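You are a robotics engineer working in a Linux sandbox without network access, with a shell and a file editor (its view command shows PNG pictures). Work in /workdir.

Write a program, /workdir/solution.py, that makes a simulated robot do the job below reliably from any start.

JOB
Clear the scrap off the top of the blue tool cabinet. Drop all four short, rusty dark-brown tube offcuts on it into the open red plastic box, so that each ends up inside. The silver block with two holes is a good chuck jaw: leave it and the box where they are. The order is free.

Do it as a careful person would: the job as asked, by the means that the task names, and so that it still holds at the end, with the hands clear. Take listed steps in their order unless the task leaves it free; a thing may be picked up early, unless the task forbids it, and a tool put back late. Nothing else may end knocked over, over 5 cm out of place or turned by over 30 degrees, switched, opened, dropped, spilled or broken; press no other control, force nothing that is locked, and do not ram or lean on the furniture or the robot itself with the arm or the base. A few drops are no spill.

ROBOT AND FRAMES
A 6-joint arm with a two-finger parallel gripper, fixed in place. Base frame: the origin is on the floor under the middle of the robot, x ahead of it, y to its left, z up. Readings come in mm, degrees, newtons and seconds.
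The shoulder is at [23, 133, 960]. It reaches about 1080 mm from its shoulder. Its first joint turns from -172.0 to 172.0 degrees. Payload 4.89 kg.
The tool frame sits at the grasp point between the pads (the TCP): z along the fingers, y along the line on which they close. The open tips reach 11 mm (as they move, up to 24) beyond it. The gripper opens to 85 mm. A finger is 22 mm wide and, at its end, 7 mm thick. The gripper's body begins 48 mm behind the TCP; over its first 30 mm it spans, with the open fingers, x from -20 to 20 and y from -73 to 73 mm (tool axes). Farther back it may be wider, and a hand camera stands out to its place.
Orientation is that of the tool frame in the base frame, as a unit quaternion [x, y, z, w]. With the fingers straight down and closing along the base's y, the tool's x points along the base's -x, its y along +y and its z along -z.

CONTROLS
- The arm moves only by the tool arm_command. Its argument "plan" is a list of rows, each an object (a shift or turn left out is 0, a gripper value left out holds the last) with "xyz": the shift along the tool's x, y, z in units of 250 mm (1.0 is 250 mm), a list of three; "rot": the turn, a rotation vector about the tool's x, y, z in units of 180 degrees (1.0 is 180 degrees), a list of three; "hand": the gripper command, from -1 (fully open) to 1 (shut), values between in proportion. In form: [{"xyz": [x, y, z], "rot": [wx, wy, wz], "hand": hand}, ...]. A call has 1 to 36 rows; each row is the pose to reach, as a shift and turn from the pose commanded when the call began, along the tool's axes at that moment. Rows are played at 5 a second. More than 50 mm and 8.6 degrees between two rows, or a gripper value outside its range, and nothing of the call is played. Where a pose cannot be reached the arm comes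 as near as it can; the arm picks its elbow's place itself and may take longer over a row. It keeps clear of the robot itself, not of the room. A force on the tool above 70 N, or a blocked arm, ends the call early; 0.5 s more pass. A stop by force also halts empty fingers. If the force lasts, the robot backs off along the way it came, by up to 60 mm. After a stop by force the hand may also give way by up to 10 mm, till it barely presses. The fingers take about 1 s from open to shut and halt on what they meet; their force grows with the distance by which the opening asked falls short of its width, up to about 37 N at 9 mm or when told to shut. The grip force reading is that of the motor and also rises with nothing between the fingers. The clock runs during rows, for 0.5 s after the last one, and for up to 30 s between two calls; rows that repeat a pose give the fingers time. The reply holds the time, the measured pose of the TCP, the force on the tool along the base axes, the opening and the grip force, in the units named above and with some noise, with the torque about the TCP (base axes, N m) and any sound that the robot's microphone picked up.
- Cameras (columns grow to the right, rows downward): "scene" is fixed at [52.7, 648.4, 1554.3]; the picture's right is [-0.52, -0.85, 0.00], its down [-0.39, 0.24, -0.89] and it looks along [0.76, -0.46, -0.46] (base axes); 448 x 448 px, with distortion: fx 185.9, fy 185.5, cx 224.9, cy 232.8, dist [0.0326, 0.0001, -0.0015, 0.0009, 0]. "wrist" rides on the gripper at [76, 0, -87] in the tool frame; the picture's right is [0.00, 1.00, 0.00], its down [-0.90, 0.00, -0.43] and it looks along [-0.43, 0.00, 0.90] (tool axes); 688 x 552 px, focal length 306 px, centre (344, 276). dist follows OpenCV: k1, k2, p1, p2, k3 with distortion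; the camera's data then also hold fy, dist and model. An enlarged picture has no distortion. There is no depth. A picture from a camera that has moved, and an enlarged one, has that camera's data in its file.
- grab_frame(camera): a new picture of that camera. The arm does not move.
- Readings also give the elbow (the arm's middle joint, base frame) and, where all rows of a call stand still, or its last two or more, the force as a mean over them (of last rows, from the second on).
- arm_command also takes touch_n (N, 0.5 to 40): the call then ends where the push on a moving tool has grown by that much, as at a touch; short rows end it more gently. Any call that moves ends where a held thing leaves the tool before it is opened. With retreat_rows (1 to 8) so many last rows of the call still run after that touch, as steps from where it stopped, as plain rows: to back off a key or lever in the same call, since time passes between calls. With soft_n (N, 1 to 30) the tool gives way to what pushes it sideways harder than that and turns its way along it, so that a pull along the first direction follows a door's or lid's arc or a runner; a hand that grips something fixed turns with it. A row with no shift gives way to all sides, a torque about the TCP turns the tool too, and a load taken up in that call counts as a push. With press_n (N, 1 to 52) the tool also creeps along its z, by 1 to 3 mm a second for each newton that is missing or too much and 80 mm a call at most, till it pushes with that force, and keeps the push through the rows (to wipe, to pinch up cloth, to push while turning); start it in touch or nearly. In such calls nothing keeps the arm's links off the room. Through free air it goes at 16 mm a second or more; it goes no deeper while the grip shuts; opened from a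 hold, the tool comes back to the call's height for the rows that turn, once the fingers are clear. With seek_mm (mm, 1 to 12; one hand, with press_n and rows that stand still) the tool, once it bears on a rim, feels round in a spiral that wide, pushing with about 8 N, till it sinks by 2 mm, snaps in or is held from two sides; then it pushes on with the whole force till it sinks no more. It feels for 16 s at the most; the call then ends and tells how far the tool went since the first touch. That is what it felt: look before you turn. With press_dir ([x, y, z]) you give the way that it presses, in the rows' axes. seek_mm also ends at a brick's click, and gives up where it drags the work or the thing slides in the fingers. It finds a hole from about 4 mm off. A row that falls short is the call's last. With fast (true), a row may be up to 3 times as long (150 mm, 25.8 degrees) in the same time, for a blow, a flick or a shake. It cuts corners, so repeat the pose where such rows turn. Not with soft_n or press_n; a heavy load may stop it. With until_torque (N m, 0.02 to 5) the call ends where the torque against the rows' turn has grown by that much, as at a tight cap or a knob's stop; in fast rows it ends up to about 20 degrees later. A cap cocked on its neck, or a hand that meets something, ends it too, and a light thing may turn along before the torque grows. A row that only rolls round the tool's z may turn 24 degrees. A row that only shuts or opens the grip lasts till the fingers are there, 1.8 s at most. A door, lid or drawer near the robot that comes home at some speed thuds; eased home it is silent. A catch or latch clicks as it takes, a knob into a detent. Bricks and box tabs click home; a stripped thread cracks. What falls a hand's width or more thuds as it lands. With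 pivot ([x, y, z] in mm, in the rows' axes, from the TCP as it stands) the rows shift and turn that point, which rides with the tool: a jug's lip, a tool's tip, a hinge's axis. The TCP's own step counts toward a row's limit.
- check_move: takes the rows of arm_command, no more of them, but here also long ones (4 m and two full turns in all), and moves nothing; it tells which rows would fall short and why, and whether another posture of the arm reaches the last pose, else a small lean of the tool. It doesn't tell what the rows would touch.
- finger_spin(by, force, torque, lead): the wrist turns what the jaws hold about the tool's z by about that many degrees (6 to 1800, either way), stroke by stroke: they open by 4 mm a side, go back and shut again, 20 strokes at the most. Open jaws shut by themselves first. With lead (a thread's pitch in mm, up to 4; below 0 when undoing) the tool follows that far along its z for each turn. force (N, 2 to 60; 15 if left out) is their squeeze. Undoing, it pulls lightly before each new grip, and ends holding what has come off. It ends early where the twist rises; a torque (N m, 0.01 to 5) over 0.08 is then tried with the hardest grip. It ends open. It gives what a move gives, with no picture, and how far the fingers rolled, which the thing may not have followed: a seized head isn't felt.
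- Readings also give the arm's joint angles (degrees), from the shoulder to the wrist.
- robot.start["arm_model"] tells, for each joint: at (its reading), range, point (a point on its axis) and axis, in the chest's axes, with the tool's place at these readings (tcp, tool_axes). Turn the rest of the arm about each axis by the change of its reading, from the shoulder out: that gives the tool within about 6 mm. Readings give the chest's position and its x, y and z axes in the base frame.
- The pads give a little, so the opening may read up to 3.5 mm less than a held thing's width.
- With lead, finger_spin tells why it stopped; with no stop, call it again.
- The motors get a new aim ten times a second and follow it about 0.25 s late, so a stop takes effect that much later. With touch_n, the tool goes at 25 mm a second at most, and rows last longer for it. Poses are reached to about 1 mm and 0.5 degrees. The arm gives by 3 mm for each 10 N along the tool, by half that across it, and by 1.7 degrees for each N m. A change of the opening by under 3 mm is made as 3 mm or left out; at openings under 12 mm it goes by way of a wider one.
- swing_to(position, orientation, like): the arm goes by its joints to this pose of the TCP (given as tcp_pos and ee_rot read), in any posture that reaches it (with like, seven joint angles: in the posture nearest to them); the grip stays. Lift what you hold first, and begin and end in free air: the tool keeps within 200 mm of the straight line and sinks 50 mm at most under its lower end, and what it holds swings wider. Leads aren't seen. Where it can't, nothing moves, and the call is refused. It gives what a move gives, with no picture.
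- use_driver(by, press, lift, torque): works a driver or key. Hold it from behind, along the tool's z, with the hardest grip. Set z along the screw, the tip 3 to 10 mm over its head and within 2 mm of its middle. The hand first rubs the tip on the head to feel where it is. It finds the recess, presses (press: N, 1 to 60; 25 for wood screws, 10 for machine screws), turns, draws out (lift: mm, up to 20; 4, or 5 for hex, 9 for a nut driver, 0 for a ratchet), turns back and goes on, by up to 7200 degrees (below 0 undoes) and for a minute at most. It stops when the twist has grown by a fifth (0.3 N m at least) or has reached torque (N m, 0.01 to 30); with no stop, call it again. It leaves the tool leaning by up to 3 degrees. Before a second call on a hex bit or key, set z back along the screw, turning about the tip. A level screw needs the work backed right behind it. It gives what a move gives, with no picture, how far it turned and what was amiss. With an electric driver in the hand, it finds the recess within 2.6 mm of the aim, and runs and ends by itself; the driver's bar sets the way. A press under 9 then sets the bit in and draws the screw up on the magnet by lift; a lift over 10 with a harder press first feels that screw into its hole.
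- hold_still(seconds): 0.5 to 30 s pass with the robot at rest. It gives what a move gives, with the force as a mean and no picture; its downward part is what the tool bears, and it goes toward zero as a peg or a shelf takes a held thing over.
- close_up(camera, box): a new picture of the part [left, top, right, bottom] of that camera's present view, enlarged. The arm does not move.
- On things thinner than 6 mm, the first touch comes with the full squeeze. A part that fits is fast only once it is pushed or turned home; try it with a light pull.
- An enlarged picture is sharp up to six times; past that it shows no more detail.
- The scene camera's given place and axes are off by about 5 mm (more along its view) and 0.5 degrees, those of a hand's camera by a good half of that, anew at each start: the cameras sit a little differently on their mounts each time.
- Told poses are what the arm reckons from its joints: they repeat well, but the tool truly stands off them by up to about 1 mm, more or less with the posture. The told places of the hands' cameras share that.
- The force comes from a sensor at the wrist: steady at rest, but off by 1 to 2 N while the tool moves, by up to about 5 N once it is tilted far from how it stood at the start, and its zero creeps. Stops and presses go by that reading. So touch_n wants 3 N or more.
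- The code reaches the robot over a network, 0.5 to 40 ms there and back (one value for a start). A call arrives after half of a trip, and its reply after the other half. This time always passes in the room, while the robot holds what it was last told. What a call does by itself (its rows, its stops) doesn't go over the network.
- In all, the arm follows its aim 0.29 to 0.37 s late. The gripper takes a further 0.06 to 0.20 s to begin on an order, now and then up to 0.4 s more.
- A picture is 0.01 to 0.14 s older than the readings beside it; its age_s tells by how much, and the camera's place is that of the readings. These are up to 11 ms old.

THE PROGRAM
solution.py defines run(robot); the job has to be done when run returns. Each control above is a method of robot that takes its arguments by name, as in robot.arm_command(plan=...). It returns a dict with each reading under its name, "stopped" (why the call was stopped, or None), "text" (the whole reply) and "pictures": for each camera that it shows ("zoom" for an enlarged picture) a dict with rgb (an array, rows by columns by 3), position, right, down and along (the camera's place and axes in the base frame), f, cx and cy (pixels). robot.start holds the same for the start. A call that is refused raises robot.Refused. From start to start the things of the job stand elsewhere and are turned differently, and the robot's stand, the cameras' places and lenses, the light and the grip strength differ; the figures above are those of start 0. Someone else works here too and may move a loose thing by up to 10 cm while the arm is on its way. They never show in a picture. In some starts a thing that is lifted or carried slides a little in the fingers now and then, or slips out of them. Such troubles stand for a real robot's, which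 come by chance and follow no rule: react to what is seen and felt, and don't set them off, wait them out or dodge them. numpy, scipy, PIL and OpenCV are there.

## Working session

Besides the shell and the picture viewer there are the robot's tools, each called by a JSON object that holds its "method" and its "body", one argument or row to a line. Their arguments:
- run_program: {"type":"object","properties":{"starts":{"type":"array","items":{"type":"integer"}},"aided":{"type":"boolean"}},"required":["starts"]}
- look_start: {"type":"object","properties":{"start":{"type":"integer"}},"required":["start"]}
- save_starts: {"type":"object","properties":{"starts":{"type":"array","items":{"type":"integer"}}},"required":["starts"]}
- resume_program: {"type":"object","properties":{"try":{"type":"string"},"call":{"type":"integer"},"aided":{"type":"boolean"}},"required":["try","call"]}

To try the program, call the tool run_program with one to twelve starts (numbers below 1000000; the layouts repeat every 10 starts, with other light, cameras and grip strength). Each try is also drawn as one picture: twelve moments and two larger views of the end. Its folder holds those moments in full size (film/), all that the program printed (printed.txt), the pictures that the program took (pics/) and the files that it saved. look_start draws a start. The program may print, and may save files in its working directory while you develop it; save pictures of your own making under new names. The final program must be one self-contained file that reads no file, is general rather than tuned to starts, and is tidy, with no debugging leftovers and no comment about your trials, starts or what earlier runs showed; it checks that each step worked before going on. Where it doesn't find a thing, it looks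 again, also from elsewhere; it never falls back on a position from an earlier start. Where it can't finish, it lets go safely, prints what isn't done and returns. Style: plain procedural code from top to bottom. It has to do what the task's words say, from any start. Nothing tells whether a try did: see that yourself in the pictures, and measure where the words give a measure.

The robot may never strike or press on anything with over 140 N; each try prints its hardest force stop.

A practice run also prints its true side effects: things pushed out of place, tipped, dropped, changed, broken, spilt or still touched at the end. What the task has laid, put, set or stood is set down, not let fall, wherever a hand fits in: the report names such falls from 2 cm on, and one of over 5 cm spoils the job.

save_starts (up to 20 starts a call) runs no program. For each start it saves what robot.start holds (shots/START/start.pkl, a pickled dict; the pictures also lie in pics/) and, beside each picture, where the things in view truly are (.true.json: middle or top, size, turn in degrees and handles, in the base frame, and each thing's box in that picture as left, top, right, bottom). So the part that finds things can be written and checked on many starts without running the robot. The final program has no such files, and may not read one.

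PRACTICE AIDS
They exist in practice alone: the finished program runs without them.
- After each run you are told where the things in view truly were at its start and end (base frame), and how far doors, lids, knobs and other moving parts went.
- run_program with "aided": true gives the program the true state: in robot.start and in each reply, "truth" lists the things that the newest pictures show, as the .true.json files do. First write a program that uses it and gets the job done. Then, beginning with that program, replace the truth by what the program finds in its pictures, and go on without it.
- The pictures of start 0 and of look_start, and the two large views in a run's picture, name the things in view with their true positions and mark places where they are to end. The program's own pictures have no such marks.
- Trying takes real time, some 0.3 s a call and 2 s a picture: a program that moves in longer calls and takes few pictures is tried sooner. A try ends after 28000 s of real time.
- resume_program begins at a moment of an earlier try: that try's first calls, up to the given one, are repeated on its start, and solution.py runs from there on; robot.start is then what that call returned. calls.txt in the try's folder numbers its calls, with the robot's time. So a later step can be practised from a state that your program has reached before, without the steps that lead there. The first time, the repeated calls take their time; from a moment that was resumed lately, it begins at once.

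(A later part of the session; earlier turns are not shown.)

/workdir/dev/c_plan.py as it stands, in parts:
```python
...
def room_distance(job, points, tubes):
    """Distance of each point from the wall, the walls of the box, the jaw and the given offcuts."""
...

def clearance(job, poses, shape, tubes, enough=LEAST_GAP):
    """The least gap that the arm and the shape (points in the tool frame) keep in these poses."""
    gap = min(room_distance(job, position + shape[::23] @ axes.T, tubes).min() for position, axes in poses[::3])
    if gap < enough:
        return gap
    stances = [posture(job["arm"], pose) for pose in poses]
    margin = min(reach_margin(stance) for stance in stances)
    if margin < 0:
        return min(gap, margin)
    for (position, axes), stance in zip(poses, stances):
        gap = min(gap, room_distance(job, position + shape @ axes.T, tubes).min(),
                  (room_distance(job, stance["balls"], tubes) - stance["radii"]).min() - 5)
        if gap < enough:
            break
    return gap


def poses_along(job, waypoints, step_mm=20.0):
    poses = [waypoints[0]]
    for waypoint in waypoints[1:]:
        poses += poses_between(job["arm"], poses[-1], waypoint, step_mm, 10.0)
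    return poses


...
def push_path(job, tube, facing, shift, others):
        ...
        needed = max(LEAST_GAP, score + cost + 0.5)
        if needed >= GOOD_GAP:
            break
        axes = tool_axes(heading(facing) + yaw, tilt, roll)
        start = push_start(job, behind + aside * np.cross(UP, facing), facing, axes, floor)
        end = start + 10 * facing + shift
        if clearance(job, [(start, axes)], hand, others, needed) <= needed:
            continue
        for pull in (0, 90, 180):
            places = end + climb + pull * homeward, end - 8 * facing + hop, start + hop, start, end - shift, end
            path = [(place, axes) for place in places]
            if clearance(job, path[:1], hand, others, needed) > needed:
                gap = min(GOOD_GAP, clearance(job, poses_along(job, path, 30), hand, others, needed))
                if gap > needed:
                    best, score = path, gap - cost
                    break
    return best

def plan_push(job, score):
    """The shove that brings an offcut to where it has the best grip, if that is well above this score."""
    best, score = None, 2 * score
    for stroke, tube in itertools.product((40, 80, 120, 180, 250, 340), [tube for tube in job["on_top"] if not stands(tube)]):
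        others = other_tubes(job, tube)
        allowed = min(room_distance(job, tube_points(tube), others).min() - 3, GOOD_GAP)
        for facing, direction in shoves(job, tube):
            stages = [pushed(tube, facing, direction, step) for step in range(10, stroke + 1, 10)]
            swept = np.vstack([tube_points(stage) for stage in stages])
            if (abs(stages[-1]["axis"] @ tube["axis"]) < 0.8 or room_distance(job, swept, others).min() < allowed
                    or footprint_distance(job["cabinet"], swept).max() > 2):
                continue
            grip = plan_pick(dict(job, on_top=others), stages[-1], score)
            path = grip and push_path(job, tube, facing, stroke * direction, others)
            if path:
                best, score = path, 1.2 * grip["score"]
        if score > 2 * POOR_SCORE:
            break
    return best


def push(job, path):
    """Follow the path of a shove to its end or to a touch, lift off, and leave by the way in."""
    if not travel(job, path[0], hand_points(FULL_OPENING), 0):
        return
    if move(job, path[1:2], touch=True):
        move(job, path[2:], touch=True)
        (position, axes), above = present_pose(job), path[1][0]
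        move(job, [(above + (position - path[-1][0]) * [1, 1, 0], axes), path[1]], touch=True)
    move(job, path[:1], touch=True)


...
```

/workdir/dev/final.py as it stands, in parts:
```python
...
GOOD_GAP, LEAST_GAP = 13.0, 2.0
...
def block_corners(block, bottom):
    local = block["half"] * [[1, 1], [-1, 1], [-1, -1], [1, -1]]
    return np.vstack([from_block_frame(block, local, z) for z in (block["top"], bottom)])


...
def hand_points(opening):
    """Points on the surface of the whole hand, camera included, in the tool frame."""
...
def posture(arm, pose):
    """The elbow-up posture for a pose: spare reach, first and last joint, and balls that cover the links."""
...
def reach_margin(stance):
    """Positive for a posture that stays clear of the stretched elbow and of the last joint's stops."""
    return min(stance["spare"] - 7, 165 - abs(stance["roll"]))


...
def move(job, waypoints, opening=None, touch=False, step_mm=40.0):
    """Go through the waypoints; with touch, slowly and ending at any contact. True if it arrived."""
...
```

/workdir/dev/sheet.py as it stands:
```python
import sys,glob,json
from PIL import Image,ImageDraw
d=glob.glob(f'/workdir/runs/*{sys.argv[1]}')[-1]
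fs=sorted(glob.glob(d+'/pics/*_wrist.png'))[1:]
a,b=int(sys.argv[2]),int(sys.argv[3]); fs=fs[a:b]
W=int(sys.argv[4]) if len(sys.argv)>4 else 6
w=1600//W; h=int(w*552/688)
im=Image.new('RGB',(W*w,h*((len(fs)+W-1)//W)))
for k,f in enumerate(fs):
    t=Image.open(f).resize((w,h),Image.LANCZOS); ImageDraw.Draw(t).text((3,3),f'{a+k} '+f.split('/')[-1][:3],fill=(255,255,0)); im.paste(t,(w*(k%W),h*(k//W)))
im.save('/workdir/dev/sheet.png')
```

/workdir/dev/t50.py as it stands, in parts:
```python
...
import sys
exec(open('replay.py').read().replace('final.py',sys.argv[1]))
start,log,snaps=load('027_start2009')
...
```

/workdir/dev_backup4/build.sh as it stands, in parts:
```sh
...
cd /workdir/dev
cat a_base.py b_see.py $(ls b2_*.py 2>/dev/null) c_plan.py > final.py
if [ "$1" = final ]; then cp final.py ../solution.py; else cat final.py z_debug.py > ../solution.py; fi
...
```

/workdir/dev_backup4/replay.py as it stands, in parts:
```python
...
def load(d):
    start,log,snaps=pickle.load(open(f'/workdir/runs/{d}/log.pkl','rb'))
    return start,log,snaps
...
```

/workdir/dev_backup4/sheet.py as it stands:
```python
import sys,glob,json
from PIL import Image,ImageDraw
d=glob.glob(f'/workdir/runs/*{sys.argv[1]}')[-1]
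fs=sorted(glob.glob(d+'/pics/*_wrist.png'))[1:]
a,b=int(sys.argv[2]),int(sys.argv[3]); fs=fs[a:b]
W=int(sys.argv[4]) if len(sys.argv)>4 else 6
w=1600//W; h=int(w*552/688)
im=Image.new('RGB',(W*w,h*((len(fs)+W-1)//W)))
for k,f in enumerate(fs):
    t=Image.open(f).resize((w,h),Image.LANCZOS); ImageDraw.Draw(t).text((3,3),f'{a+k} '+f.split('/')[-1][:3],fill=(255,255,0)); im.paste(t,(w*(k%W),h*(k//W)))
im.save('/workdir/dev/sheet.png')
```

View /workdir/dev/sheet.png

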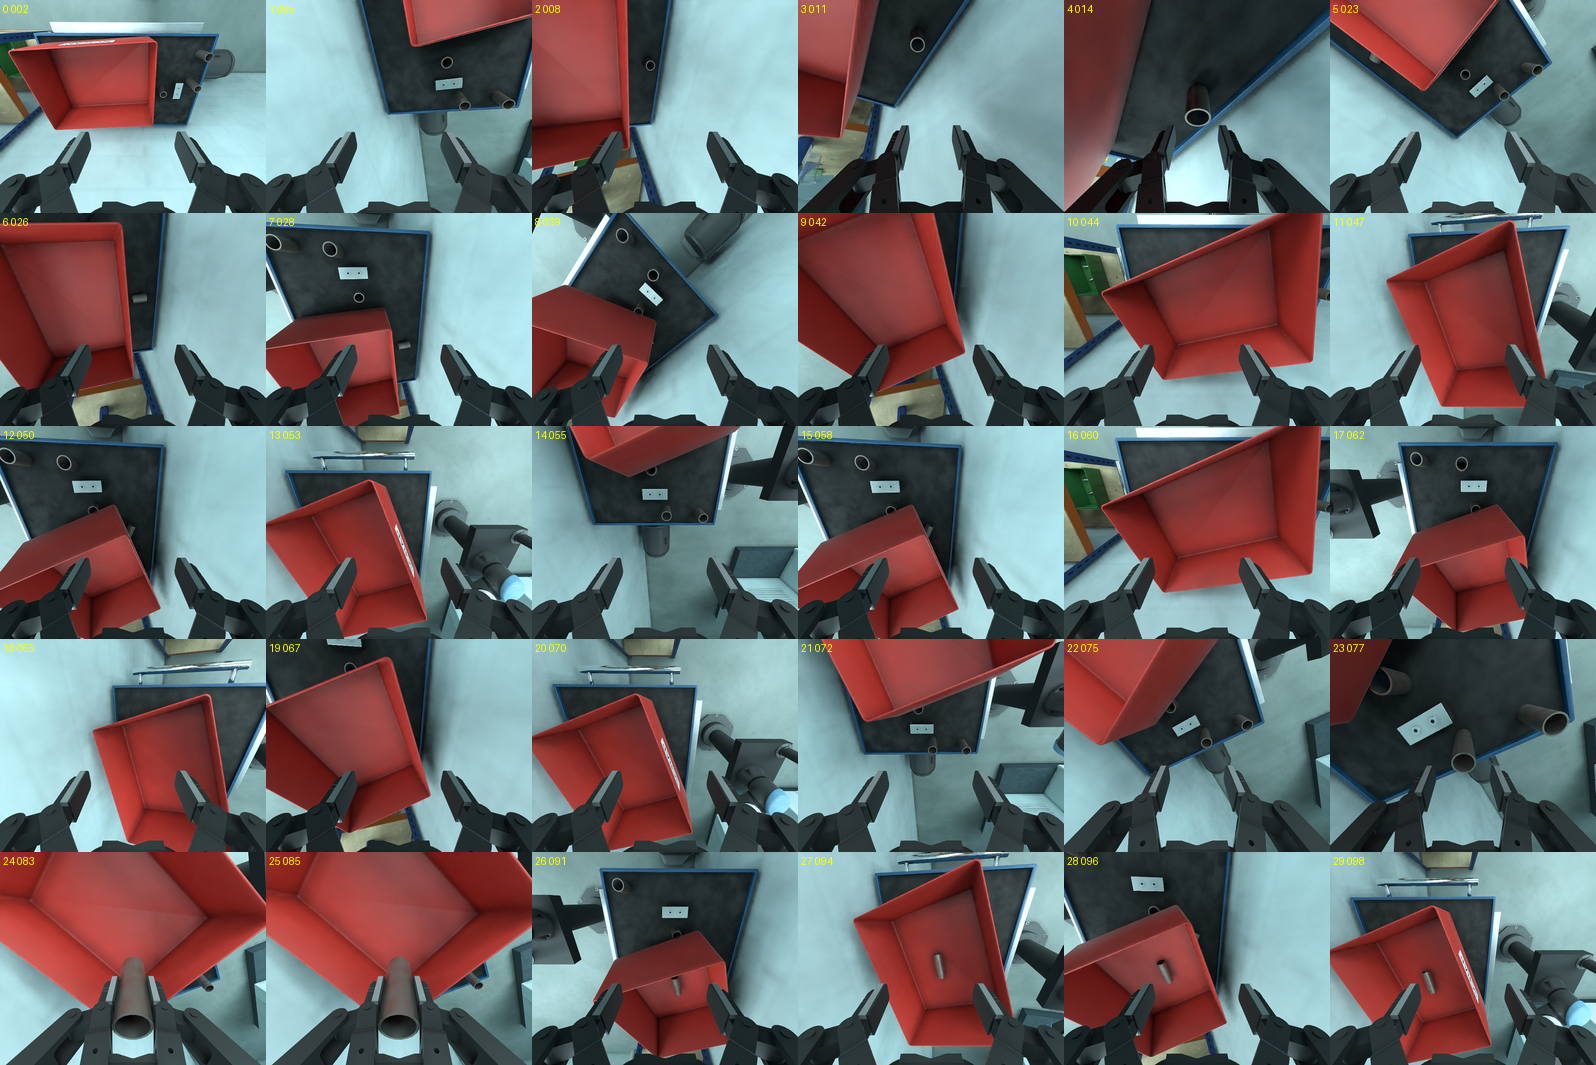

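```bash
cd /workdir/dev; cat > t52.py <<'E'
__name__='x'
exec(open('replay.py').read())
def pose(r): return np.array(r['tcp_pos']),Rotation.from_quat(r['ee_rot']).as_matrix()
def report(job,p,A,w,tubes=[]):
    h=hand_points(round(w)); d=room_distance(job,p+h@A.T,tubes); k=d.argmin()
    st=posture(job['arm'],(p,A)); db=room_distance(job,st['balls'],tubes)-st['radii']
    return f"{p} gap {d[k]:.1f} at tool {h[k]} world {p+A@h[k]} arm {db.min():.1f} ball {db.argmin()}"
if __name__=='x':
    start,log,snaps=load('037_start39'); job=dict([s for c,s in snaps if c<22][-1])
    hi,ab,st=pose(log[21][2]),pose(log[24][2]),pose(log[25][2])
    print(st[1].round(2).tolist(), block_corners(job['box'],960)[:4])
    for s in np.linspace(0,1,15): print(round(s,2),report(job,ab[0]+s*(hi[0]-ab[0]),ab[1],0))
    print('stop',report(job,*st,0)); print(log[25][2]['text'][:600])
E
python3 t52.py; cd ..; cut -c1-215 runs/037_start19/log.txt | sed -n 7,75p | grep -v grab_frame | cut -c1-260
```

```text
[[0.68, 0.73, 0.06], [0.72, -0.65, -0.24], [-0.13, 0.2, -0.97]] [[ 786.5  -48.4 1131.3]
 [ 489.2  -66.4 1131.3]
 [ 513.3 -464.6 1131.3]
 [ 810.7 -446.6 1131.3]]
0.0 [ 860.2  -88.2 1030.6] gap 14.4 at tool [-55.  -18.  -99.2] world [ 803.6  -92.6 1130.4] arm 49.9 ball 0
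0.07 [ 854.1  -85.6 1044.1] gap 9.0 at tool [-55.  -18.  -91.6] world [ 797.9  -91.9 1136.6] arm 57.2 ball 0
0.14 [ 847.9  -83.1 1057.7] gap 7.1 at tool [-14. -60. -44.] world [ 791.8  -43.7 1089.9] arm 65.3 ball 0
0.21 [ 841.8  -80.5 1071.2] gap 5.3 at tool [-14.  -52.3 -44. ] world [ 791.3  -46.2 1105. ] arm 71.4 ball 0
0.29 [ 835.6  -77.9 1084.8] gap 1.2 at tool [-20.  -42.  -55.9] world [ 787.9  -51.8 1133. ] arm 77.6 ball 0
0.36 [ 829.5  -75.4 1098.3] gap 1.1 at tool [-20. -40. -44.] world [ 783.9  -53.4 1135.4] arm 83.7 ball 0
0.43 [ 823.3  -72.8 1111.9] gap 1.4 at tool [-14.  -33.  -21.3] world [ 788.4  -56.4 1127.6] arm 89.9 ball 0
0.5 [ 817.2  -70.2 1125.4] gap 5.4 at tool [-14.  -20.  -14.3] world [ 792.2  -63.9 1137. ] arm 96.0 ball 0
0.57 [ 811.1  -67.7 1138.9] gap 8.0 at tool [ -8.  -14.    1.7] world [ 795.5  -64.8 1135.5] arm 102.2 ball 0
0.64 [ 804.9  -65.1 1152.5] gap 2.7 at tool [ -8.  -14.   17.7] world [ 790.3  -66.  1133.5] arm 108.3 ball 0
0.71 [ 798.8  -62.6 1166. ] gap 8.8 at tool [-11.   -7.   23.7] world [ 787.6  -71.6 1143.1] arm 114.4 ball 0
0.79 [ 792.6  -60.  1179.6] gap 20.8 at tool [ 3.7 -7.  23.7] world [ 791.5  -58.4 1154.7] arm 120.6 ball 0
0.86 [ 786.5  -57.4 1193.1] gap 33.1 at tool [11.  -7.  23.7] world [ 790.3  -50.6 1167.2] arm 126.7 ball 0
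0.93 [ 780.3  -54.9 1206.7] gap 46.4 at tool [11.  -7.  23.7] world [ 784.1  -48.  1180.8] arm 132.9 ball 0
1.0 [ 774.2  -52.3 1220.2] gap 60.1 at tool [11.  -7.  23.7] world [ 778.   -45.4 1194.3] arm 139.0 ball 0
stop [ 827.9  -75.3 1101. ] gap 3.2 at tool [-12. -40. -44.] world [ 787.8  -47.6 1137.1] arm 85.2 ball 0
time: 118.2
tcp_pos: [827.9, -75.3, 1101.0]
ee_rot: [0.908, 0.4, -0.02, 0.121]
force: [-0.3, 0.6, -0.1]
ft_torque: [-0.11, -0.03, 0.0]
grip_width: 0.0
grasp_force: 32.7
joint angles: [-11.6, 36.2, 0.0, 50.7, 93.1, 102.7, 120.2]
elbow: [307.0, -43.8, 1303.1]
joints allow a turn about the tool's z of: [50.0, -290.0]
chest position: [-0.1, 0.0, 959.9]
chest axes: [[1.0, 0.0, 0.0002], [0.0, 1.0, 0.0], [-0.0002, 0.0, 1.0]]
stopped in row 3: the force on the tool changed by as much as was asked; the commanded pose now lies on the row's line, as far along as the tool got
first_survey (1.6s) mount [-2.   1.5 -1.2 -0.1 -0.1  0. ] cab [ 710.  -151.2   90.1  330.8  218.8  960. ]
take_stock (0.8s) top S[708.    6.1 989.2]L58 S[ 884.6 -228.   984.7]L49 S[549.1 140.4 997.5]L75 S[ 664.4  128.9 1005.6]L91 | in  | cab [ 710.  -151.2  330.8  218.8] box [ 650.3 -256.7    3.4  149.6  200.5 1130.8] j
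choose_pick (2.9s) S[ 884.6 -228.   984.7]L49 score 5.8 open 46 z [0.16, -0.23, -0.96] yaw -55 [ 884.6 -228.   991. ] [ 884.6 -228.  1223.8]
  #7 t=18.5 rows=5  tcp=[884.5, -227.4, 1223.9] w=46.5 g=0.1 f=[0.2, 0.1, 0.6]  
recheck (0.3s) True S[ 884.3 -227.8  984.7]L49
  #9 t=26.8 rows=6 touch tcp=[886.0, -227.8, 1043.2] w=46.5 g=0.1 f=[-0.1, -0.3, 0.3]  
recheck (0.4s) True S[ 884.5 -226.9  984.7]L49
  #11 t=30.4 rows=4 touch tcp=[884.3, -226.8, 991.3] w=46.5 g=0.0 f=[0.0, -0.4, 0.4]  
  #12 t=32.3 rows=3  tcp=[884.3, -226.8, 991.4] w=29.5 g=30.0 f=[0.0, -0.4, 0.3]  
  #13 t=35.7 rows=11  tcp=[883.7, -228.5, 1223.2] w=44.0 g=0.0 f=[0.0, 0.1, 0.2]  
  #14 t=37.0 rows=3  tcp=[883.7, -228.5, 1223.3] w=47.2 g=0.2 f=[-0.4, -0.2, 0.0]  
  #15 t=38.1 rows=2  tcp=[884.8, -228.3, 1224.2] w=47.2 g=0.1 f=[-0.3, 0.1, 0.3]  
  #16 t=42.4 rows=16  tcp=[720.6, 9.0, 1303.7] w=85.2 g=0.0 f=[0.1, -1.3, 0.7]  
  #18 t=47.5 rows=20  tcp=[769.9, -192.0, 1305.6] w=85.2 g=0.1 f=[-0.1, 0.8, 0.6]  
take_stock (0.8s) top S[708.3   6.3 988.6]L57 S[ 664.5  128.2 1006.2]L92 S[ 859.1 -265.6  984.1]L48 S[550.7 138.7 999.1]L78 | in  | cab [ 710.  -151.2  330.8  218.8] box [ 650.3 -256.7    3.4  149.6  200.5 1130.8] j
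search_pick (28.7s) 3.223922670025331
choose_pick (36.8s) S[ 859.1 -265.6  984.1]L48 score 3.2 open 44.0 z [-0.09, -0.18, -0.98] yaw -126 [ 861.5 -262.3  997.8] [ 866.3  -37.6 1230.6]
  #20 t=79.8 rows=8  tcp=[866.8, -36.3, 1229.4] w=43.5 g=0.2 f=[0.1, -0.8, 0.6]  
recheck (0.4s) True S[ 858.4 -265.3  984.1]L48
  #22 t=92.8 rows=9 touch tcp=[860.4, -261.3, 1043.3] w=43.5 g=0.0 f=[0.4, -1.2, 0.0]  
recheck (0.5s) True S[ 860.3 -263.4  984.1]L48
  #24 t=96.2 rows=4 touch tcp=[863.1, -260.1, 998.2] w=43.5 g=0.1 f=[0.2, -1.2, -0.7]  
  #25 t=97.9 rows=3  tcp=[863.0, -260.1, 998.5] w=30.0 g=30.2 f=[0.3, -1.0, 0.2]  
  #26 t=102.2 rows=14  tcp=[866.3, -37.5, 1230.7] w=43.5 g=0.1 f=[-0.6, -0.2, 0.4]  
  #27 t=103.5 rows=3  tcp=[866.3, -37.8, 1230.7] w=43.5 g=0.0 f=[-0.6, -0.4, 0.4]  
  #28 t=104.6 rows=2  tcp=[867.2, -37.7, 1230.9] w=43.5 g=0.0 f=[0.1, -0.6, 0.1]  
  #29 t=110.7 rows=25  tcp=[720.8, 9.0, 1303.3] w=85.2 g=0.1 f=[0.3, -0.8, -0.2]  
  #31 t=115.9 rows=20  tcp=[769.7, -191.5, 1305.9] w=85.2 g=0.1 f=[-0.7, -0.2, 0.3]  
take_stock (0.8s) top S[708.    6.4 988.5]L57 S[ 664.5  127.3 1007.2]L94 S[550.1 139.6 998.5]L77 L[ 893.6 -300.1  975. ]L51@134 | in  | cab [ 710.  -151.2  330.8  218.8] box [ 650.3 -256.7    3.4  149.6  200.5 1130.
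choose_pick (0.8s) L[ 893.6 -300.1  975. ]L51@134 score 2.6 open 43 z [0.19, -0.2, -0.96] yaw -226 [ 884.6 -290.6  988.4] [ 884.6 -290.6 1221.2]
  #33 t=124.5 rows=31  tcp=[885.0, -289.6, 1221.2] w=42.8 g=0.0 f=[-0.1, 0.4, 0.6]  
recheck (0.4s) True L[ 892.3 -300.1  975. ]L51@133
  #35 t=133.7 rows=6 touch tcp=[883.0, -290.8, 1023.7] w=42.8 g=0.0 f=[0.1, -0.3, 0.3]  
recheck (0.5s) True L[ 893.  -301.1  975. ]L51@133
  #37 t=137.1 rows=4 touch tcp=[884.2, -291.7, 984.8] w=42.8 g=0.0 f=[0.3, -0.4, 1.1] stopped in row 4: the force on the tool changed by as much as was asked; the commanded pose now lies on the row's line, as far al
  #38 t=138.2 rows=2  tcp=[884.3, -291.5, 987.0] w=42.8 g=0.1 f=[0.1, 0.0, 0.4]  
  #39 t=139.9 rows=3  tcp=[884.3, -291.5, 987.1] w=29.5 g=29.9 f=[-0.1, -0.2, 0.4]  
  #40 t=143.3 rows=11  tcp=[884.0, -290.6, 1221.0] w=29.5 g=29.8 f=[-0.3, 0.8, -0.9]  
plan_drop (0.3s) 1 [ 693.1 -293.9  991.1] z [-0.08, -0.27, -0.96]
  #41 t=146.3 rows=10  tcp=[693.3, -294.3, 1220.5] w=29.5 g=30.0 f=[0.6, -1.1, -1.2]  
  #43 t=156.6 rows=7 touch tcp=[693.2, -294.1, 990.9] w=29.5 g=30.1 f=[0.0, -1.8, 1.0] stopped in row 6: the force on the tool changed by as much as was asked; the commanded pose now lies on the row's line, as far a
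  #44 t=158.3 rows=3  tcp=[693.1, -294.1, 990.8] w=48.8 g=0.0 f=[-0.4, -2.0, -0.3]  
  #45 t=160.8 rows=9  tcp=[692.9, -293.5, 1219.5] w=48.8 g=0.2 f=[0.2, -0.6, -1.0]  
  #46 t=163.8 rows=9  tcp=[721.2, 9.7, 1304.6] w=85.2 g=0.0 f=[-0.6, -0.3, -0.2]  
  #48 t=169.0 rows=20  tcp=[769.6, -191.7, 1305.7] w=85.2 g=0.1 f=[-0.6, 0.1, 0.1]  
take_stock (0.9s) top S[708.1   6.8 988.1]L56 S[ 664.3  128.6 1006.2]L92 S[550.6 139.3 999.1]L78 | in L[ 688.4 -304.8  979. ]L52@76 | cab [ 710.  -151.2  330.8  218.8] box [ 650.3 -256.7    3.4  149.6  200.5 1130.8]
```

```bash
cd /workdir; grep -E "take_stock|plan_push|touch tcp" runs/037_start29/log.txt | sed -n 18,48p | cut -c1-200; python3 dev/sheet.py 037_start29 28 46 6
```

```text
take_stock (1.3s) top S[706.7   6.  990.6]L57 S[ 663.9  128.9 1006.7]L89 S[549.4 140.8 999. ]L74 | in  | cab [ 708.8 -151.7  328.1  218. ] box [ 648.6 -256.1    3.5  150.5  200.1 1131.4] jaw [698.3  7
take_stock (1.8s) top S[707.1   5.9 990.7]L57 S[ 664.4  128.7 1006.9]L90 S[550.3 140.5 999.5]L75 | in  | cab [ 708.8 -151.7  328.1  218. ] box [ 648.6 -256.1    3.5  150.5  200.1 1131.4] jaw [700.4  7
take_stock (1.9s) top S[707.1   5.9 990.7]L57 S[ 664.4  128.7 1006.9]L90 S[550.3 140.5 999.5]L75 | in  | cab [ 708.8 -151.7  328.1  218. ] box [ 648.6 -256.1    3.5  150.5  200.1 1131.4] jaw [700.4  7
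take_stock (2.6s) top S[707.1   5.9 990.6]L57 S[ 664.3  128.7 1006.9]L90 S[549.9 140.6 999.1]L74 | in  | cab [ 708.8 -151.7  328.1  218. ] box [ 648.6 -256.1    3.5  150.5  200.1 1131.4] jaw [697.9  7
  #75 t=311.6 rows=6 touch tcp=[706.9, 5.7, 1053.5] w=58.0 g=0.0 f=[-0.4, 0.3, 0.2]  
  #77 t=315.6 rows=4 touch tcp=[707.4, 5.6, 992.9] w=58.0 g=0.0 f=[-0.3, -0.3, 0.6]  
take_stock (0.8s) top S[ 662.9  127.8 1007.5]L91 S[ 549.4  138.1 1001.1]L78 | in  | cab [ 708.8 -151.7  328.1  218. ] box [ 648.6 -256.1    3.5  150.5  200.1 1131.4] jaw [698.2  73.5]
take_stock (1.0s) top S[ 662.9  127.4 1007.8]L92 S[ 549.2  138.1 1001. ]L78 | in  | cab [ 708.8 -151.7  328.1  218. ] box [ 648.6 -256.1    3.5  150.5  200.1 1131.4] jaw [699.  74.]
take_stock (2.8s) top S[ 663.5  128.9 1006.5]L89 S[548.6 140.9 998.6]L73 L[ 808.7 -120.   977. ]L49@96 L[708.8  20.  977. ]L42@86 | in  | cab [ 708.8 -151.7  328.1  218. ] box [ 648.6 -256.1    3.5  1
plan_push (6.5s) (array([667.2,  17.4, 988.7]), array([717.1,  20.5, 988.7]))
  #91 t=376.5 rows=6 touch tcp=[710.1, 19.0, 1036.3] w=0.0 g=28.2 f=[0.6, -0.2, 0.0] stopped in row 6: the force on the tool changed by as much as was asked; the commanded pose now lies on the row's l
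  #92 t=384.7 rows=6 touch tcp=[715.9, 20.6, 1217.7] w=0.0 g=28.4 f=[-0.3, 0.1, -0.1]  
take_stock (1.0s) top S[ 664.   129.2 1006.5]L89 S[549.6 141.1 998.9]L74 L[713.4  34.8 977. ]L62@75 L[ 809.1 -120.9  977. ]L48@103 | in  | cab [ 708.8 -151.7  328.1  218. ] box [ 648.6 -256.1    3.5  
take_stock (1.0s) top S[ 664.   129.2 1006.5]L89 S[549.6 141.1 998.9]L74 L[713.4  34.8 977. ]L62@75 L[ 808.1 -120.5  977. ]L49@94 | in  | cab [ 708.8 -151.7  328.1  218. ] box [ 648.6 -256.1    3.5  1
take_stock (1.1s) top S[ 664.   129.2 1006.5]L89 S[549.6 141.1 998.9]L74 L[713.4  34.8 977. ]L62@75 L[ 808.1 -120.5  977. ]L49@94 | in  | cab [ 708.8 -151.7  328.1  218. ] box [ 648.6 -256.1    3.5  1
plan_push (8.0s) (array([665.6,  31.3, 990. ]), array([715.5,  34.4, 990. ]))
  #102 t=439.0 rows=6 touch tcp=[708.2, 34.2, 1045.8] w=0.0 g=25.7 f=[0.2, -0.2, 0.2] stopped in row 5: the force on the tool changed by as much as was asked; the commanded pose now lies on the row's 
  #103 t=446.8 rows=6 touch tcp=[714.7, 34.5, 1218.7] w=0.0 g=25.5 f=[0.4, 0.1, -0.4]  
take_stock (1.1s) top S[ 664.   129.1 1006.6]L89 S[549.5 141.  998.9]L74 L[713.2  34.8 977. ]L61@76 | in  | cab [ 708.8 -151.7  328.1  218. ] box [ 648.6 -256.1    3.5  150.5  200.1 1131.4] jaw [699. 
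take_stock (1.0s) top S[ 664.   129.1 1006.6]L89 S[549.5 141.  998.9]L74 L[713.2  34.8 977. ]L61@76 L[ 808.3 -121.1  977. ]L50@94 | in  | cab [ 708.8 -151.7  328.1  218. ] box [ 648.6 -256.1    3.5  1
take_stock (1.2s) top S[ 664.   129.1 1006.6]L89 S[549.5 141.  998.9]L74 L[713.2  34.8 977. ]L61@76 L[ 808.3 -121.1  977. ]L50@94 | in  | cab [ 708.8 -151.7  328.1  218. ] box [ 648.6 -256.1    3.5  1
plan_push (7.7s) (array([665.9,  31.3, 990. ]), array([715.8,  34.4, 990. ]))
  #113 t=500.8 rows=6 touch tcp=[708.4, 34.9, 1045.5] w=0.0 g=26.6 f=[0.2, -0.2, 0.2] stopped in row 5: the force on the tool changed by as much as was asked; the commanded pose now lies on the row's 
  #114 t=508.6 rows=6 touch tcp=[715.6, 34.5, 1219.7] w=0.0 g=25.8 f=[0.2, 0.1, -0.1]  
take_stock (1.0s) top S[ 663.7  129.  1006.4]L89 S[549.1 141.  998.7]L73 L[713.4  33.5 977. ]L62@78 L[ 809.1 -120.6  977. ]L48@102 | in  | cab [ 708.8 -151.7  328.1  218. ] box [ 648.6 -256.1    3.5  
take_stock (1.3s) top S[ 663.7  129.  1006.4]L89 S[549.1 141.  998.7]L73 L[713.4  33.5 977. ]L62@78 L[ 809.1 -120.2  977. ]L48@99 | in  | cab [ 708.8 -151.7  328.1  218. ] box [ 648.6 -256.1    3.5  1
take_stock (1.5s) top S[ 663.7  129.  1006.4]L89 S[549.1 141.  998.7]L73 L[713.4  33.5 977. ]L62@78 L[ 809.1 -120.2  977. ]L48@99 | in  | cab [ 708.8 -151.7  328.1  218. ] box [ 648.6 -256.1    3.5  1
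plan_push (8.8s) (array([666.7,  30.1, 990. ]), array([716.6,  33.2, 990. ]))
  #124 t=570.5 rows=6 touch tcp=[709.2, 32.7, 1044.6] w=0.0 g=28.1 f=[0.0, 0.1, -0.5] stopped in row 5: the force on the tool changed by as much as was asked; the commanded pose now lies on the row's 
  #125 t=578.4 rows=6 touch tcp=[716.4, 32.5, 1219.1] w=0.0 g=28.1 f=[0.1, 0.3, -0.7]  
take_stock (1.1s) top S[ 663.8  129.1 1006.5]L89 S[549.5 141.  999. ]L74 L[711.2   5.6 977. ]L58@91 L[ 808.9 -120.5  977. ]L48@103 | in  | cab [ 708.8 -151.7  328.1  218. ] box [ 648.6 -256.1    3.5  
```

View /workdir/dev/sheet.png

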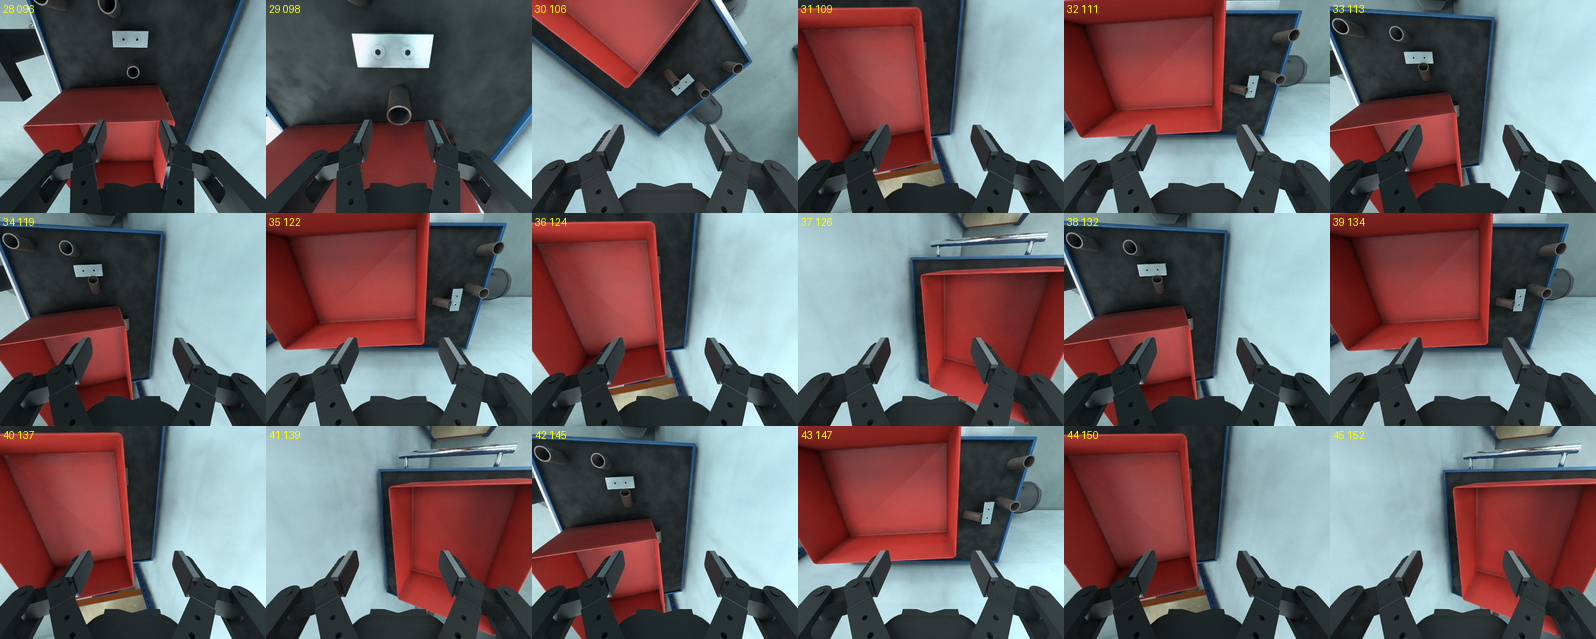

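```bash
cd /workdir/dev; python3 - <<'E'
s=open('c_plan.py').read()
old=s[s.index('def clearance(job, poses, shape, tubes, enough=LEAST_GAP):'):s.index('def poses_along(')]
new='''def swept_gap(job, before, points, tubes):
    """The least gap of points that have come straight from other places."""
    distances, steps = room_distance(job, points, tubes), before - points
    close = distances < min(distances.min(), GOOD_GAP) + np.linalg.norm(steps, axis=1)
    between = points[close] + np.linspace(0, 1, 6)[1:-1, None, None] * steps[close]
    return room_distance(job, between.reshape(-1, 3), tubes).min(initial=distances.min())


def clearance(job, poses, shape, tubes, enough=LEAST_GAP):
    """The least gap that the arm and the shape (points in the tool frame) keep on the way through these poses."""
    gap = min(room_distance(job, position + shape[::23] @ axes.T, tubes).min() for position, axes in poses[::3])
    if gap < enough:
        return gap
    stances = [posture(job["arm"], pose) for pose in poses]
    margin = min(reach_margin(stance) for stance in stances)
    if margin < 0:
        return min(gap, margin)
    before = poses[0][0] + shape @ poses[0][1].T
    for (position, axes), stance in zip(poses, stances):
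        points = position + shape @ axes.T
        gap = min(gap, swept_gap(job, before, points, tubes),
                  (room_distance(job, stance["balls"], tubes) - stance["radii"]).min() - 5)
        if gap < enough:
            break
        before = points
    return gap


'''
s=s.replace(old,new)
old=s[s.index('        for pull in (0, 90, 180):'):s.index('def plan_push(job, score):')]
new='''        for lean in (0 * facing, 90 * homeward, 180 * homeward, 90 * (homeward + facing), 150 * (homeward + facing)):
            places = end + climb + lean, end - 8 * facing + hop, start + hop, start, end - shift, end
            path = [(place, axes) for place in places]
            if needed < GOOD_GAP and clearance(job, path[:1], hand, others, needed) > needed:
                gap = min(GOOD_GAP, clearance(job, poses_along(job, path), hand, others, needed))
                if gap > needed:
                    best, score, needed = path, gap - cost, gap + 0.5
    return best


'''
s=s.replace(old,new)
s=s.replace('''    move(job, path[:1], touch=True)
''','''    move(job, path[:1], step_mm=25)
''')
open('c_plan.py','w').write(s)
E
cat a_base.py b_see.py b2_lying.py c_plan.py > final.py
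cat > t53.py <<'E'
__name__='y'
exec(open('t52.py').read().replace("__name__='x'\n","",1))
start,log,snaps=load('037_start19'); job=dict([s for c,s in snaps if c<20][-1])
hi,ab=pose(log[19][2]),pose(log[21][2])
ps=poses_along(job,[ab,hi],8)
for p,A in ps[::2]: print(report(job,p,A,44))
print('15mm swept',clearance(job,poses_along(job,[ab,hi],15),hand_points(44),[],-10))
for k in (19,21,23,25,28,32,34,39,40,42): print(k+1,log[k][2]['ft_torque'],log[k][2].get('sound'))
E
python3 t53.py; python3 sheet.py 037_start19 5 18 5
```

```text
[ 860.4 -261.3 1043.3] gap 5.5 at tool [-14.  -67.7 -64. ] world [ 803.6 -220.  1106. ] arm 17.8 ball 3
[ 860.7 -249.1 1053.4] gap 5.5 at tool [-14.  -67.7 -64. ] world [ 802.7 -206.7 1114.2] arm 22.5 ball 3
[ 861.1 -237.  1063.4] gap 5.4 at tool [-14.  -67.7 -64. ] world [ 801.9 -193.4 1122.3] arm 27.2 ball 3
[ 861.4 -224.8 1073.5] gap 5.5 at tool [-14.  -67.7 -64. ] world [ 801.2 -180.1 1130.4] arm 31.9 ball 3
[ 861.8 -212.7 1083.5] gap 7.2 at tool [-14.  -67.7 -64. ] world [ 800.4 -166.9 1138.4] arm 36.6 ball 3
[ 862.1 -200.5 1093.6] gap 11.1 at tool [-14. -60. -44.] world [ 805.9 -163.8 1128.5] arm 41.1 ball 0
[ 862.5 -188.3 1103.7] gap 12.0 at tool [-14. -60. -44.] world [ 805.6 -151.  1136.8] arm 44.1 ball 0
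[ 862.8 -176.2 1113.7] gap 16.1 at tool [-14.  -55.  -31.8] world [ 809.7 -144.9 1134.6] arm 47.1 ball 0
[ 863.2 -164.  1123.8] gap 17.1 at tool [-14.  -55.  -23.3] world [ 810.2 -135.3 1135. ] arm 50.0 ball 0
[ 863.5 -151.8 1133.8] gap 19.2 at tool [ 98.  14. -83.] world [ 929.4  -57.4 1192.4] arm 53.0 ball 0
[ 863.9 -139.7 1143.9] gap 19.9 at tool [ 98.  14. -83.] world [ 928.7  -44.2 1202. ] arm 55.9 ball 0
[ 864.2 -127.5 1154. ] gap 20.7 at tool [ 98.  14. -83.] world [ 927.9  -31.  1211.5] arm 58.8 ball 0
[ 864.6 -115.4 1164. ] gap 21.4 at tool [ 98.  14. -83.] world [ 927.1  -17.7 1221. ] arm 61.6 ball 0
[ 864.9 -103.2 1174.1] gap 22.1 at tool [ 98.  14. -83.] world [ 926.3   -4.5 1230.4] arm 64.5 ball 0
[ 865.2  -91.  1184.1] gap 22.9 at tool [ 98.  14. -83.] world [ 925.6    8.7 1239.9] arm 67.3 ball 0
[ 865.6  -78.9 1194.2] gap 23.6 at tool [ 98.  14. -83.] world [ 924.8   21.9 1249.2] arm 70.0 ball 0
[ 865.9  -66.7 1204.3] gap 24.3 at tool [ 98.  14. -83.] world [ 924.1   35.  1258.6] arm 72.8 ball 0
[ 866.3  -54.5 1214.3] gap 25.0 at tool [ 98.  14. -83.] world [ 923.4   48.2 1267.9] arm 75.5 ball 0
[ 866.6  -42.4 1224.4] gap 25.7 at tool [ 98.  14. -83.] world [ 922.7   61.4 1277.2] arm 78.1 ball 0
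15mm swept 5.444064472251199
20 [0.09, -0.02, 0.03] None
22 [0.16, 0.04, -0.03] None
24 [0.13, 0.03, -0.01] None
26 [0.03, -0.11, 0.03] None
29 [0.13, 0.03, 0.0] None
33 [-0.05, -0.02, -0.02] None
35 [0.03, 0.01, 0.02] None
40 [-0.13, -0.08, -0.05] None
41 [0.14, 0.09, -0.05] None
43 [0.21, -0.05, 0.0] None
```

```bash
cd /workdir; ls; ls dev; wc -l solution.py dev/final.py dev/final_v035.py; cmp solution.py dev/final_v035.py && echo same; diff dev/final_v035.py dev/final.py
```

```text
dev
dev_backup1
dev_backup2
dev_backup3
dev_backup4
hull.py
kin.py
m1.py
mont.py
pics
runs
shots
solution.py
start0
a_base.py
audit.py
b2_lying.py
b_see.py
build.sh
c_plan.py
chk030.png
chk033.png
data.py
final.py
final_v022.py
final_v031.py
final_v035.py
jobs.pkl
lying.py
lying_0.pkl
lying_1.pkl
lying_2.pkl
o1.txt
o2.txt
o50a.txt
p1.py
p2.py
replay.py
seq.py
sheet.png
sheet.py
t1.py
t10.py
t11.py
t12.py
t13.py
t14.py
t15.py
t16.py
t17.py
t18.py
t19.py
t2.py
t20.py
t21.py
t22.py
t23.py
t24.py
t25.py
t26.py
t27.py
t28.py
t29.py
t3.py
t30.py
t31.py
t32.pkl
t32.py
t33.py
t34.pkl
t34.py
t35.py
t36.py
t37.py
t38.py
t39.py
t4.py
t40.py
t41.py
t42.py
t5.py
t50.py
t51.py
t52.py
t53.py
t6.py
t7.py
t8.py
t9.py
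x_drop.py
x_drop2.py
x_lay.py
x_lay2.py
x_low.py
x_resume.py
x_scatter.py
x_slot.py
x_tips.py
x_wall.py
z_debug.py
  1444 solution.py
  1487 dev/final.py
  1444 dev/final_v035.py
  4375 total
same
826a827,834
> def swept_gap(job, before, points, tubes):
>     """The least gap of points that have come straight from other places."""
>     distances, steps = room_distance(job, points, tubes), before - points
>     close = distances < min(distances.min(), GOOD_GAP) + np.linalg.norm(steps, axis=1)
>     between = points[close] + np.linspace(0, 1, 6)[1:-1, None, None] * steps[close]
>     return room_distance(job, between.reshape(-1, 3), tubes).min(initial=distances.min())
> 
> 
828c836
<     """The least gap that the arm and the shape (points in the tool frame) keep in these poses."""
---
>     """The least gap that the arm and the shape (points in the tool frame) keep on the way through these poses."""
835a844
>     before = poses[0][0] + shape @ poses[0][1].T
837c846,847
<         gap = min(gap, room_distance(job, position + shape @ axes.T, tubes).min(),
---
>         points = position + shape @ axes.T
>         gap = min(gap, swept_gap(job, before, points, tubes),
840a851
>         before = points
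1278a1290,1296
> def shoves(job, tube):
>     """Ways to shove an offcut as (facing, direction): from an end with a slant, or straight along the box or the lip."""
>     headings = [(heading(tube["axis"]) + side, slant) for side in (0, 180) for slant in (22, -22, 11, -11, 0)]
>     headings += [(job[block]["yaw"] + side, 0) for block in ("box", "cabinet") for side in range(0, 360, 90)]
>     return [(turn("z", facing)[:, 0], turn("z", facing + slant)[:, 0]) for facing, slant in headings]
> 
> 
1280c1298
<     """The offcut after a shove: its rear end follows the fingers, its front stays in line."""
---
>     """The offcut after a shove. In a slanting one its rear end follows the fingers while its front stays in line."""
1281a1300,1301
>     if np.allclose(facing, direction):
>         return dict(tube, centre=tube["centre"] + shift)
1286a1307,1314
> def push_start(job, behind, facing, axes, floor):
>     """The position at which the front of the shut fingers is at a point, with their tips just above a level."""
>     hand = hand_points(0)
>     tips = hand[hand @ axes[2] < 1.5 * TUBE_RADIUS - hang(hand, axes)] @ axes.T
>     front = tips[tips @ facing > (tips @ facing).max() - 4].mean(0)
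>     return np.append((behind - front)[:2], floor + 3 + hang(hand, axes))
> 
> 
1288,1296c1316,1331
<     """Poses in which the shut fingers come down behind an offcut, shove it along and rise again; or None."""
<     hand, height = hand_points(0), job["box"]["top"] + 60 - job["cabinet"]["top"]
<     behind = tube["centre"] + facing * (((tube_points(tube) - tube["centre"]) @ facing).min() - 22)
<     near_lip = footprint_distance(job["cabinet"], np.array([behind, behind + shift])).max() > -15
<     best, best_gap = None, LEAST_GAP
<     for yaw, tilt, aside in itertools.product((90, -90), range(-40, 41, 8), (0, -5, 5)):
<         axes = tool_axes(heading(facing) + yaw, tilt)
<         start = behind + aside * np.cross(UP, facing) - (fingertip(0) - 6) * axes[:, 2]
<         start[2] = job["cabinet"]["top"] + 3 + near_lip * LIP_HEIGHT + hang(hand, axes)
---
>     """Poses in which the shut fingers pass over an offcut, come down behind it and shove it along; or None."""
>     hand, points, top = hand_points(0), tube_points(tube), job["cabinet"]["top"]
>     behind = tube["centre"] + facing * (((points - tube["centre"]) @ facing).min() - 10)
>     floor = top + LIP_HEIGHT * (footprint_distance(job["cabinet"], np.array([behind, behind + shift])).max() > -15)
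>     hop, climb = (points[:, 2].max() + 12 - floor) * UP, (job["box"]["top"] + 60 - top) * UP
>     homeward = np.append(unit((job["arm"]["base"] - behind)[:2]), 0)
>     stances = itertools.product(range(-180, 180, 15), range(-40, 41, 8), (0, -6, 6, -12, 12), (0, -5, 5))
>     options = [(abs(abs(yaw) - 90) / 30 + abs(tilt) / 20 + abs(roll) / 8 + abs(aside) / 4, yaw, tilt, roll, aside)
>                for yaw, tilt, roll, aside in stances]
>     best, score = None, -np.inf
>     for cost, yaw, tilt, roll, aside in sorted(options):
>         needed = max(LEAST_GAP, score + cost + 0.5)
>         if needed >= GOOD_GAP:
>             break
>         axes = tool_axes(heading(facing) + yaw, tilt, roll)
>         start = push_start(job, behind + aside * np.cross(UP, facing), facing, axes, floor)
1298,1301c1333,1341
<         path = [(position, axes) for position in (start + height * UP, start, end - shift, end, end - 8 * facing + height * UP)]
<         gap = clearance(job, poses_along(job, path, 30), hand, others, best_gap) - abs(aside) / 5
<         if gap > best_gap:
<             best, best_gap = path, gap
---
>         if clearance(job, [(start, axes)], hand, others, needed) <= needed:
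>             continue
>         for lean in (0 * facing, 90 * homeward, 180 * homeward, 90 * (homeward + facing), 150 * (homeward + facing)):
>             places = end + climb + lean, end - 8 * facing + hop, start + hop, start, end - shift, end
>             path = [(place, axes) for place in places]
>             if needed < GOOD_GAP and clearance(job, path[:1], hand, others, needed) > needed:
>                 gap = min(GOOD_GAP, clearance(job, poses_along(job, path), hand, others, needed))
>                 if gap > needed:
>                     best, score, needed = path, gap - cost, gap + 0.5
1308c1348
<     for stroke, tube in itertools.product((40, 80, 120, 180, 250), [tube for tube in job["on_top"] if not stands(tube)]):
---
>     for stroke, tube in itertools.product((40, 80, 120, 180, 250, 340), [tube for tube in job["on_top"] if not stands(tube)]):
1311,1312c1351
<         for side, slant in itertools.product((0, 180), (22, -22, 11, -11, 0)):
<             facing, direction = [turn("z", heading(tube["axis"]) + side + angle)[:, 0] for angle in (0, slant)]
---
>         for facing, direction in shoves(job, tube):
1328,1331c1367,1374
<     if travel(job, path[0], hand_points(FULL_OPENING), 0):
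<         move(job, path[1:-1], touch=True)
<         position, axes = present_pose(job)
<         move(job, [(position + path[-1][0] - path[-2][0], axes)], step_mm=25)
---
>     """Follow the path of a shove to its end or to a touch, lift off, and leave by the way in."""
>     if not travel(job, path[0], hand_points(FULL_OPENING), 0):
>         return
>     if move(job, path[1:2], touch=True):
>         move(job, path[2:], touch=True)
>         (position, axes), above = present_pose(job), path[1][0]
>         move(job, [(above + (position - path[-1][0]) * [1, 1, 0], axes), path[1]], touch=True)
>     move(job, path[:1], step_mm=25)
```

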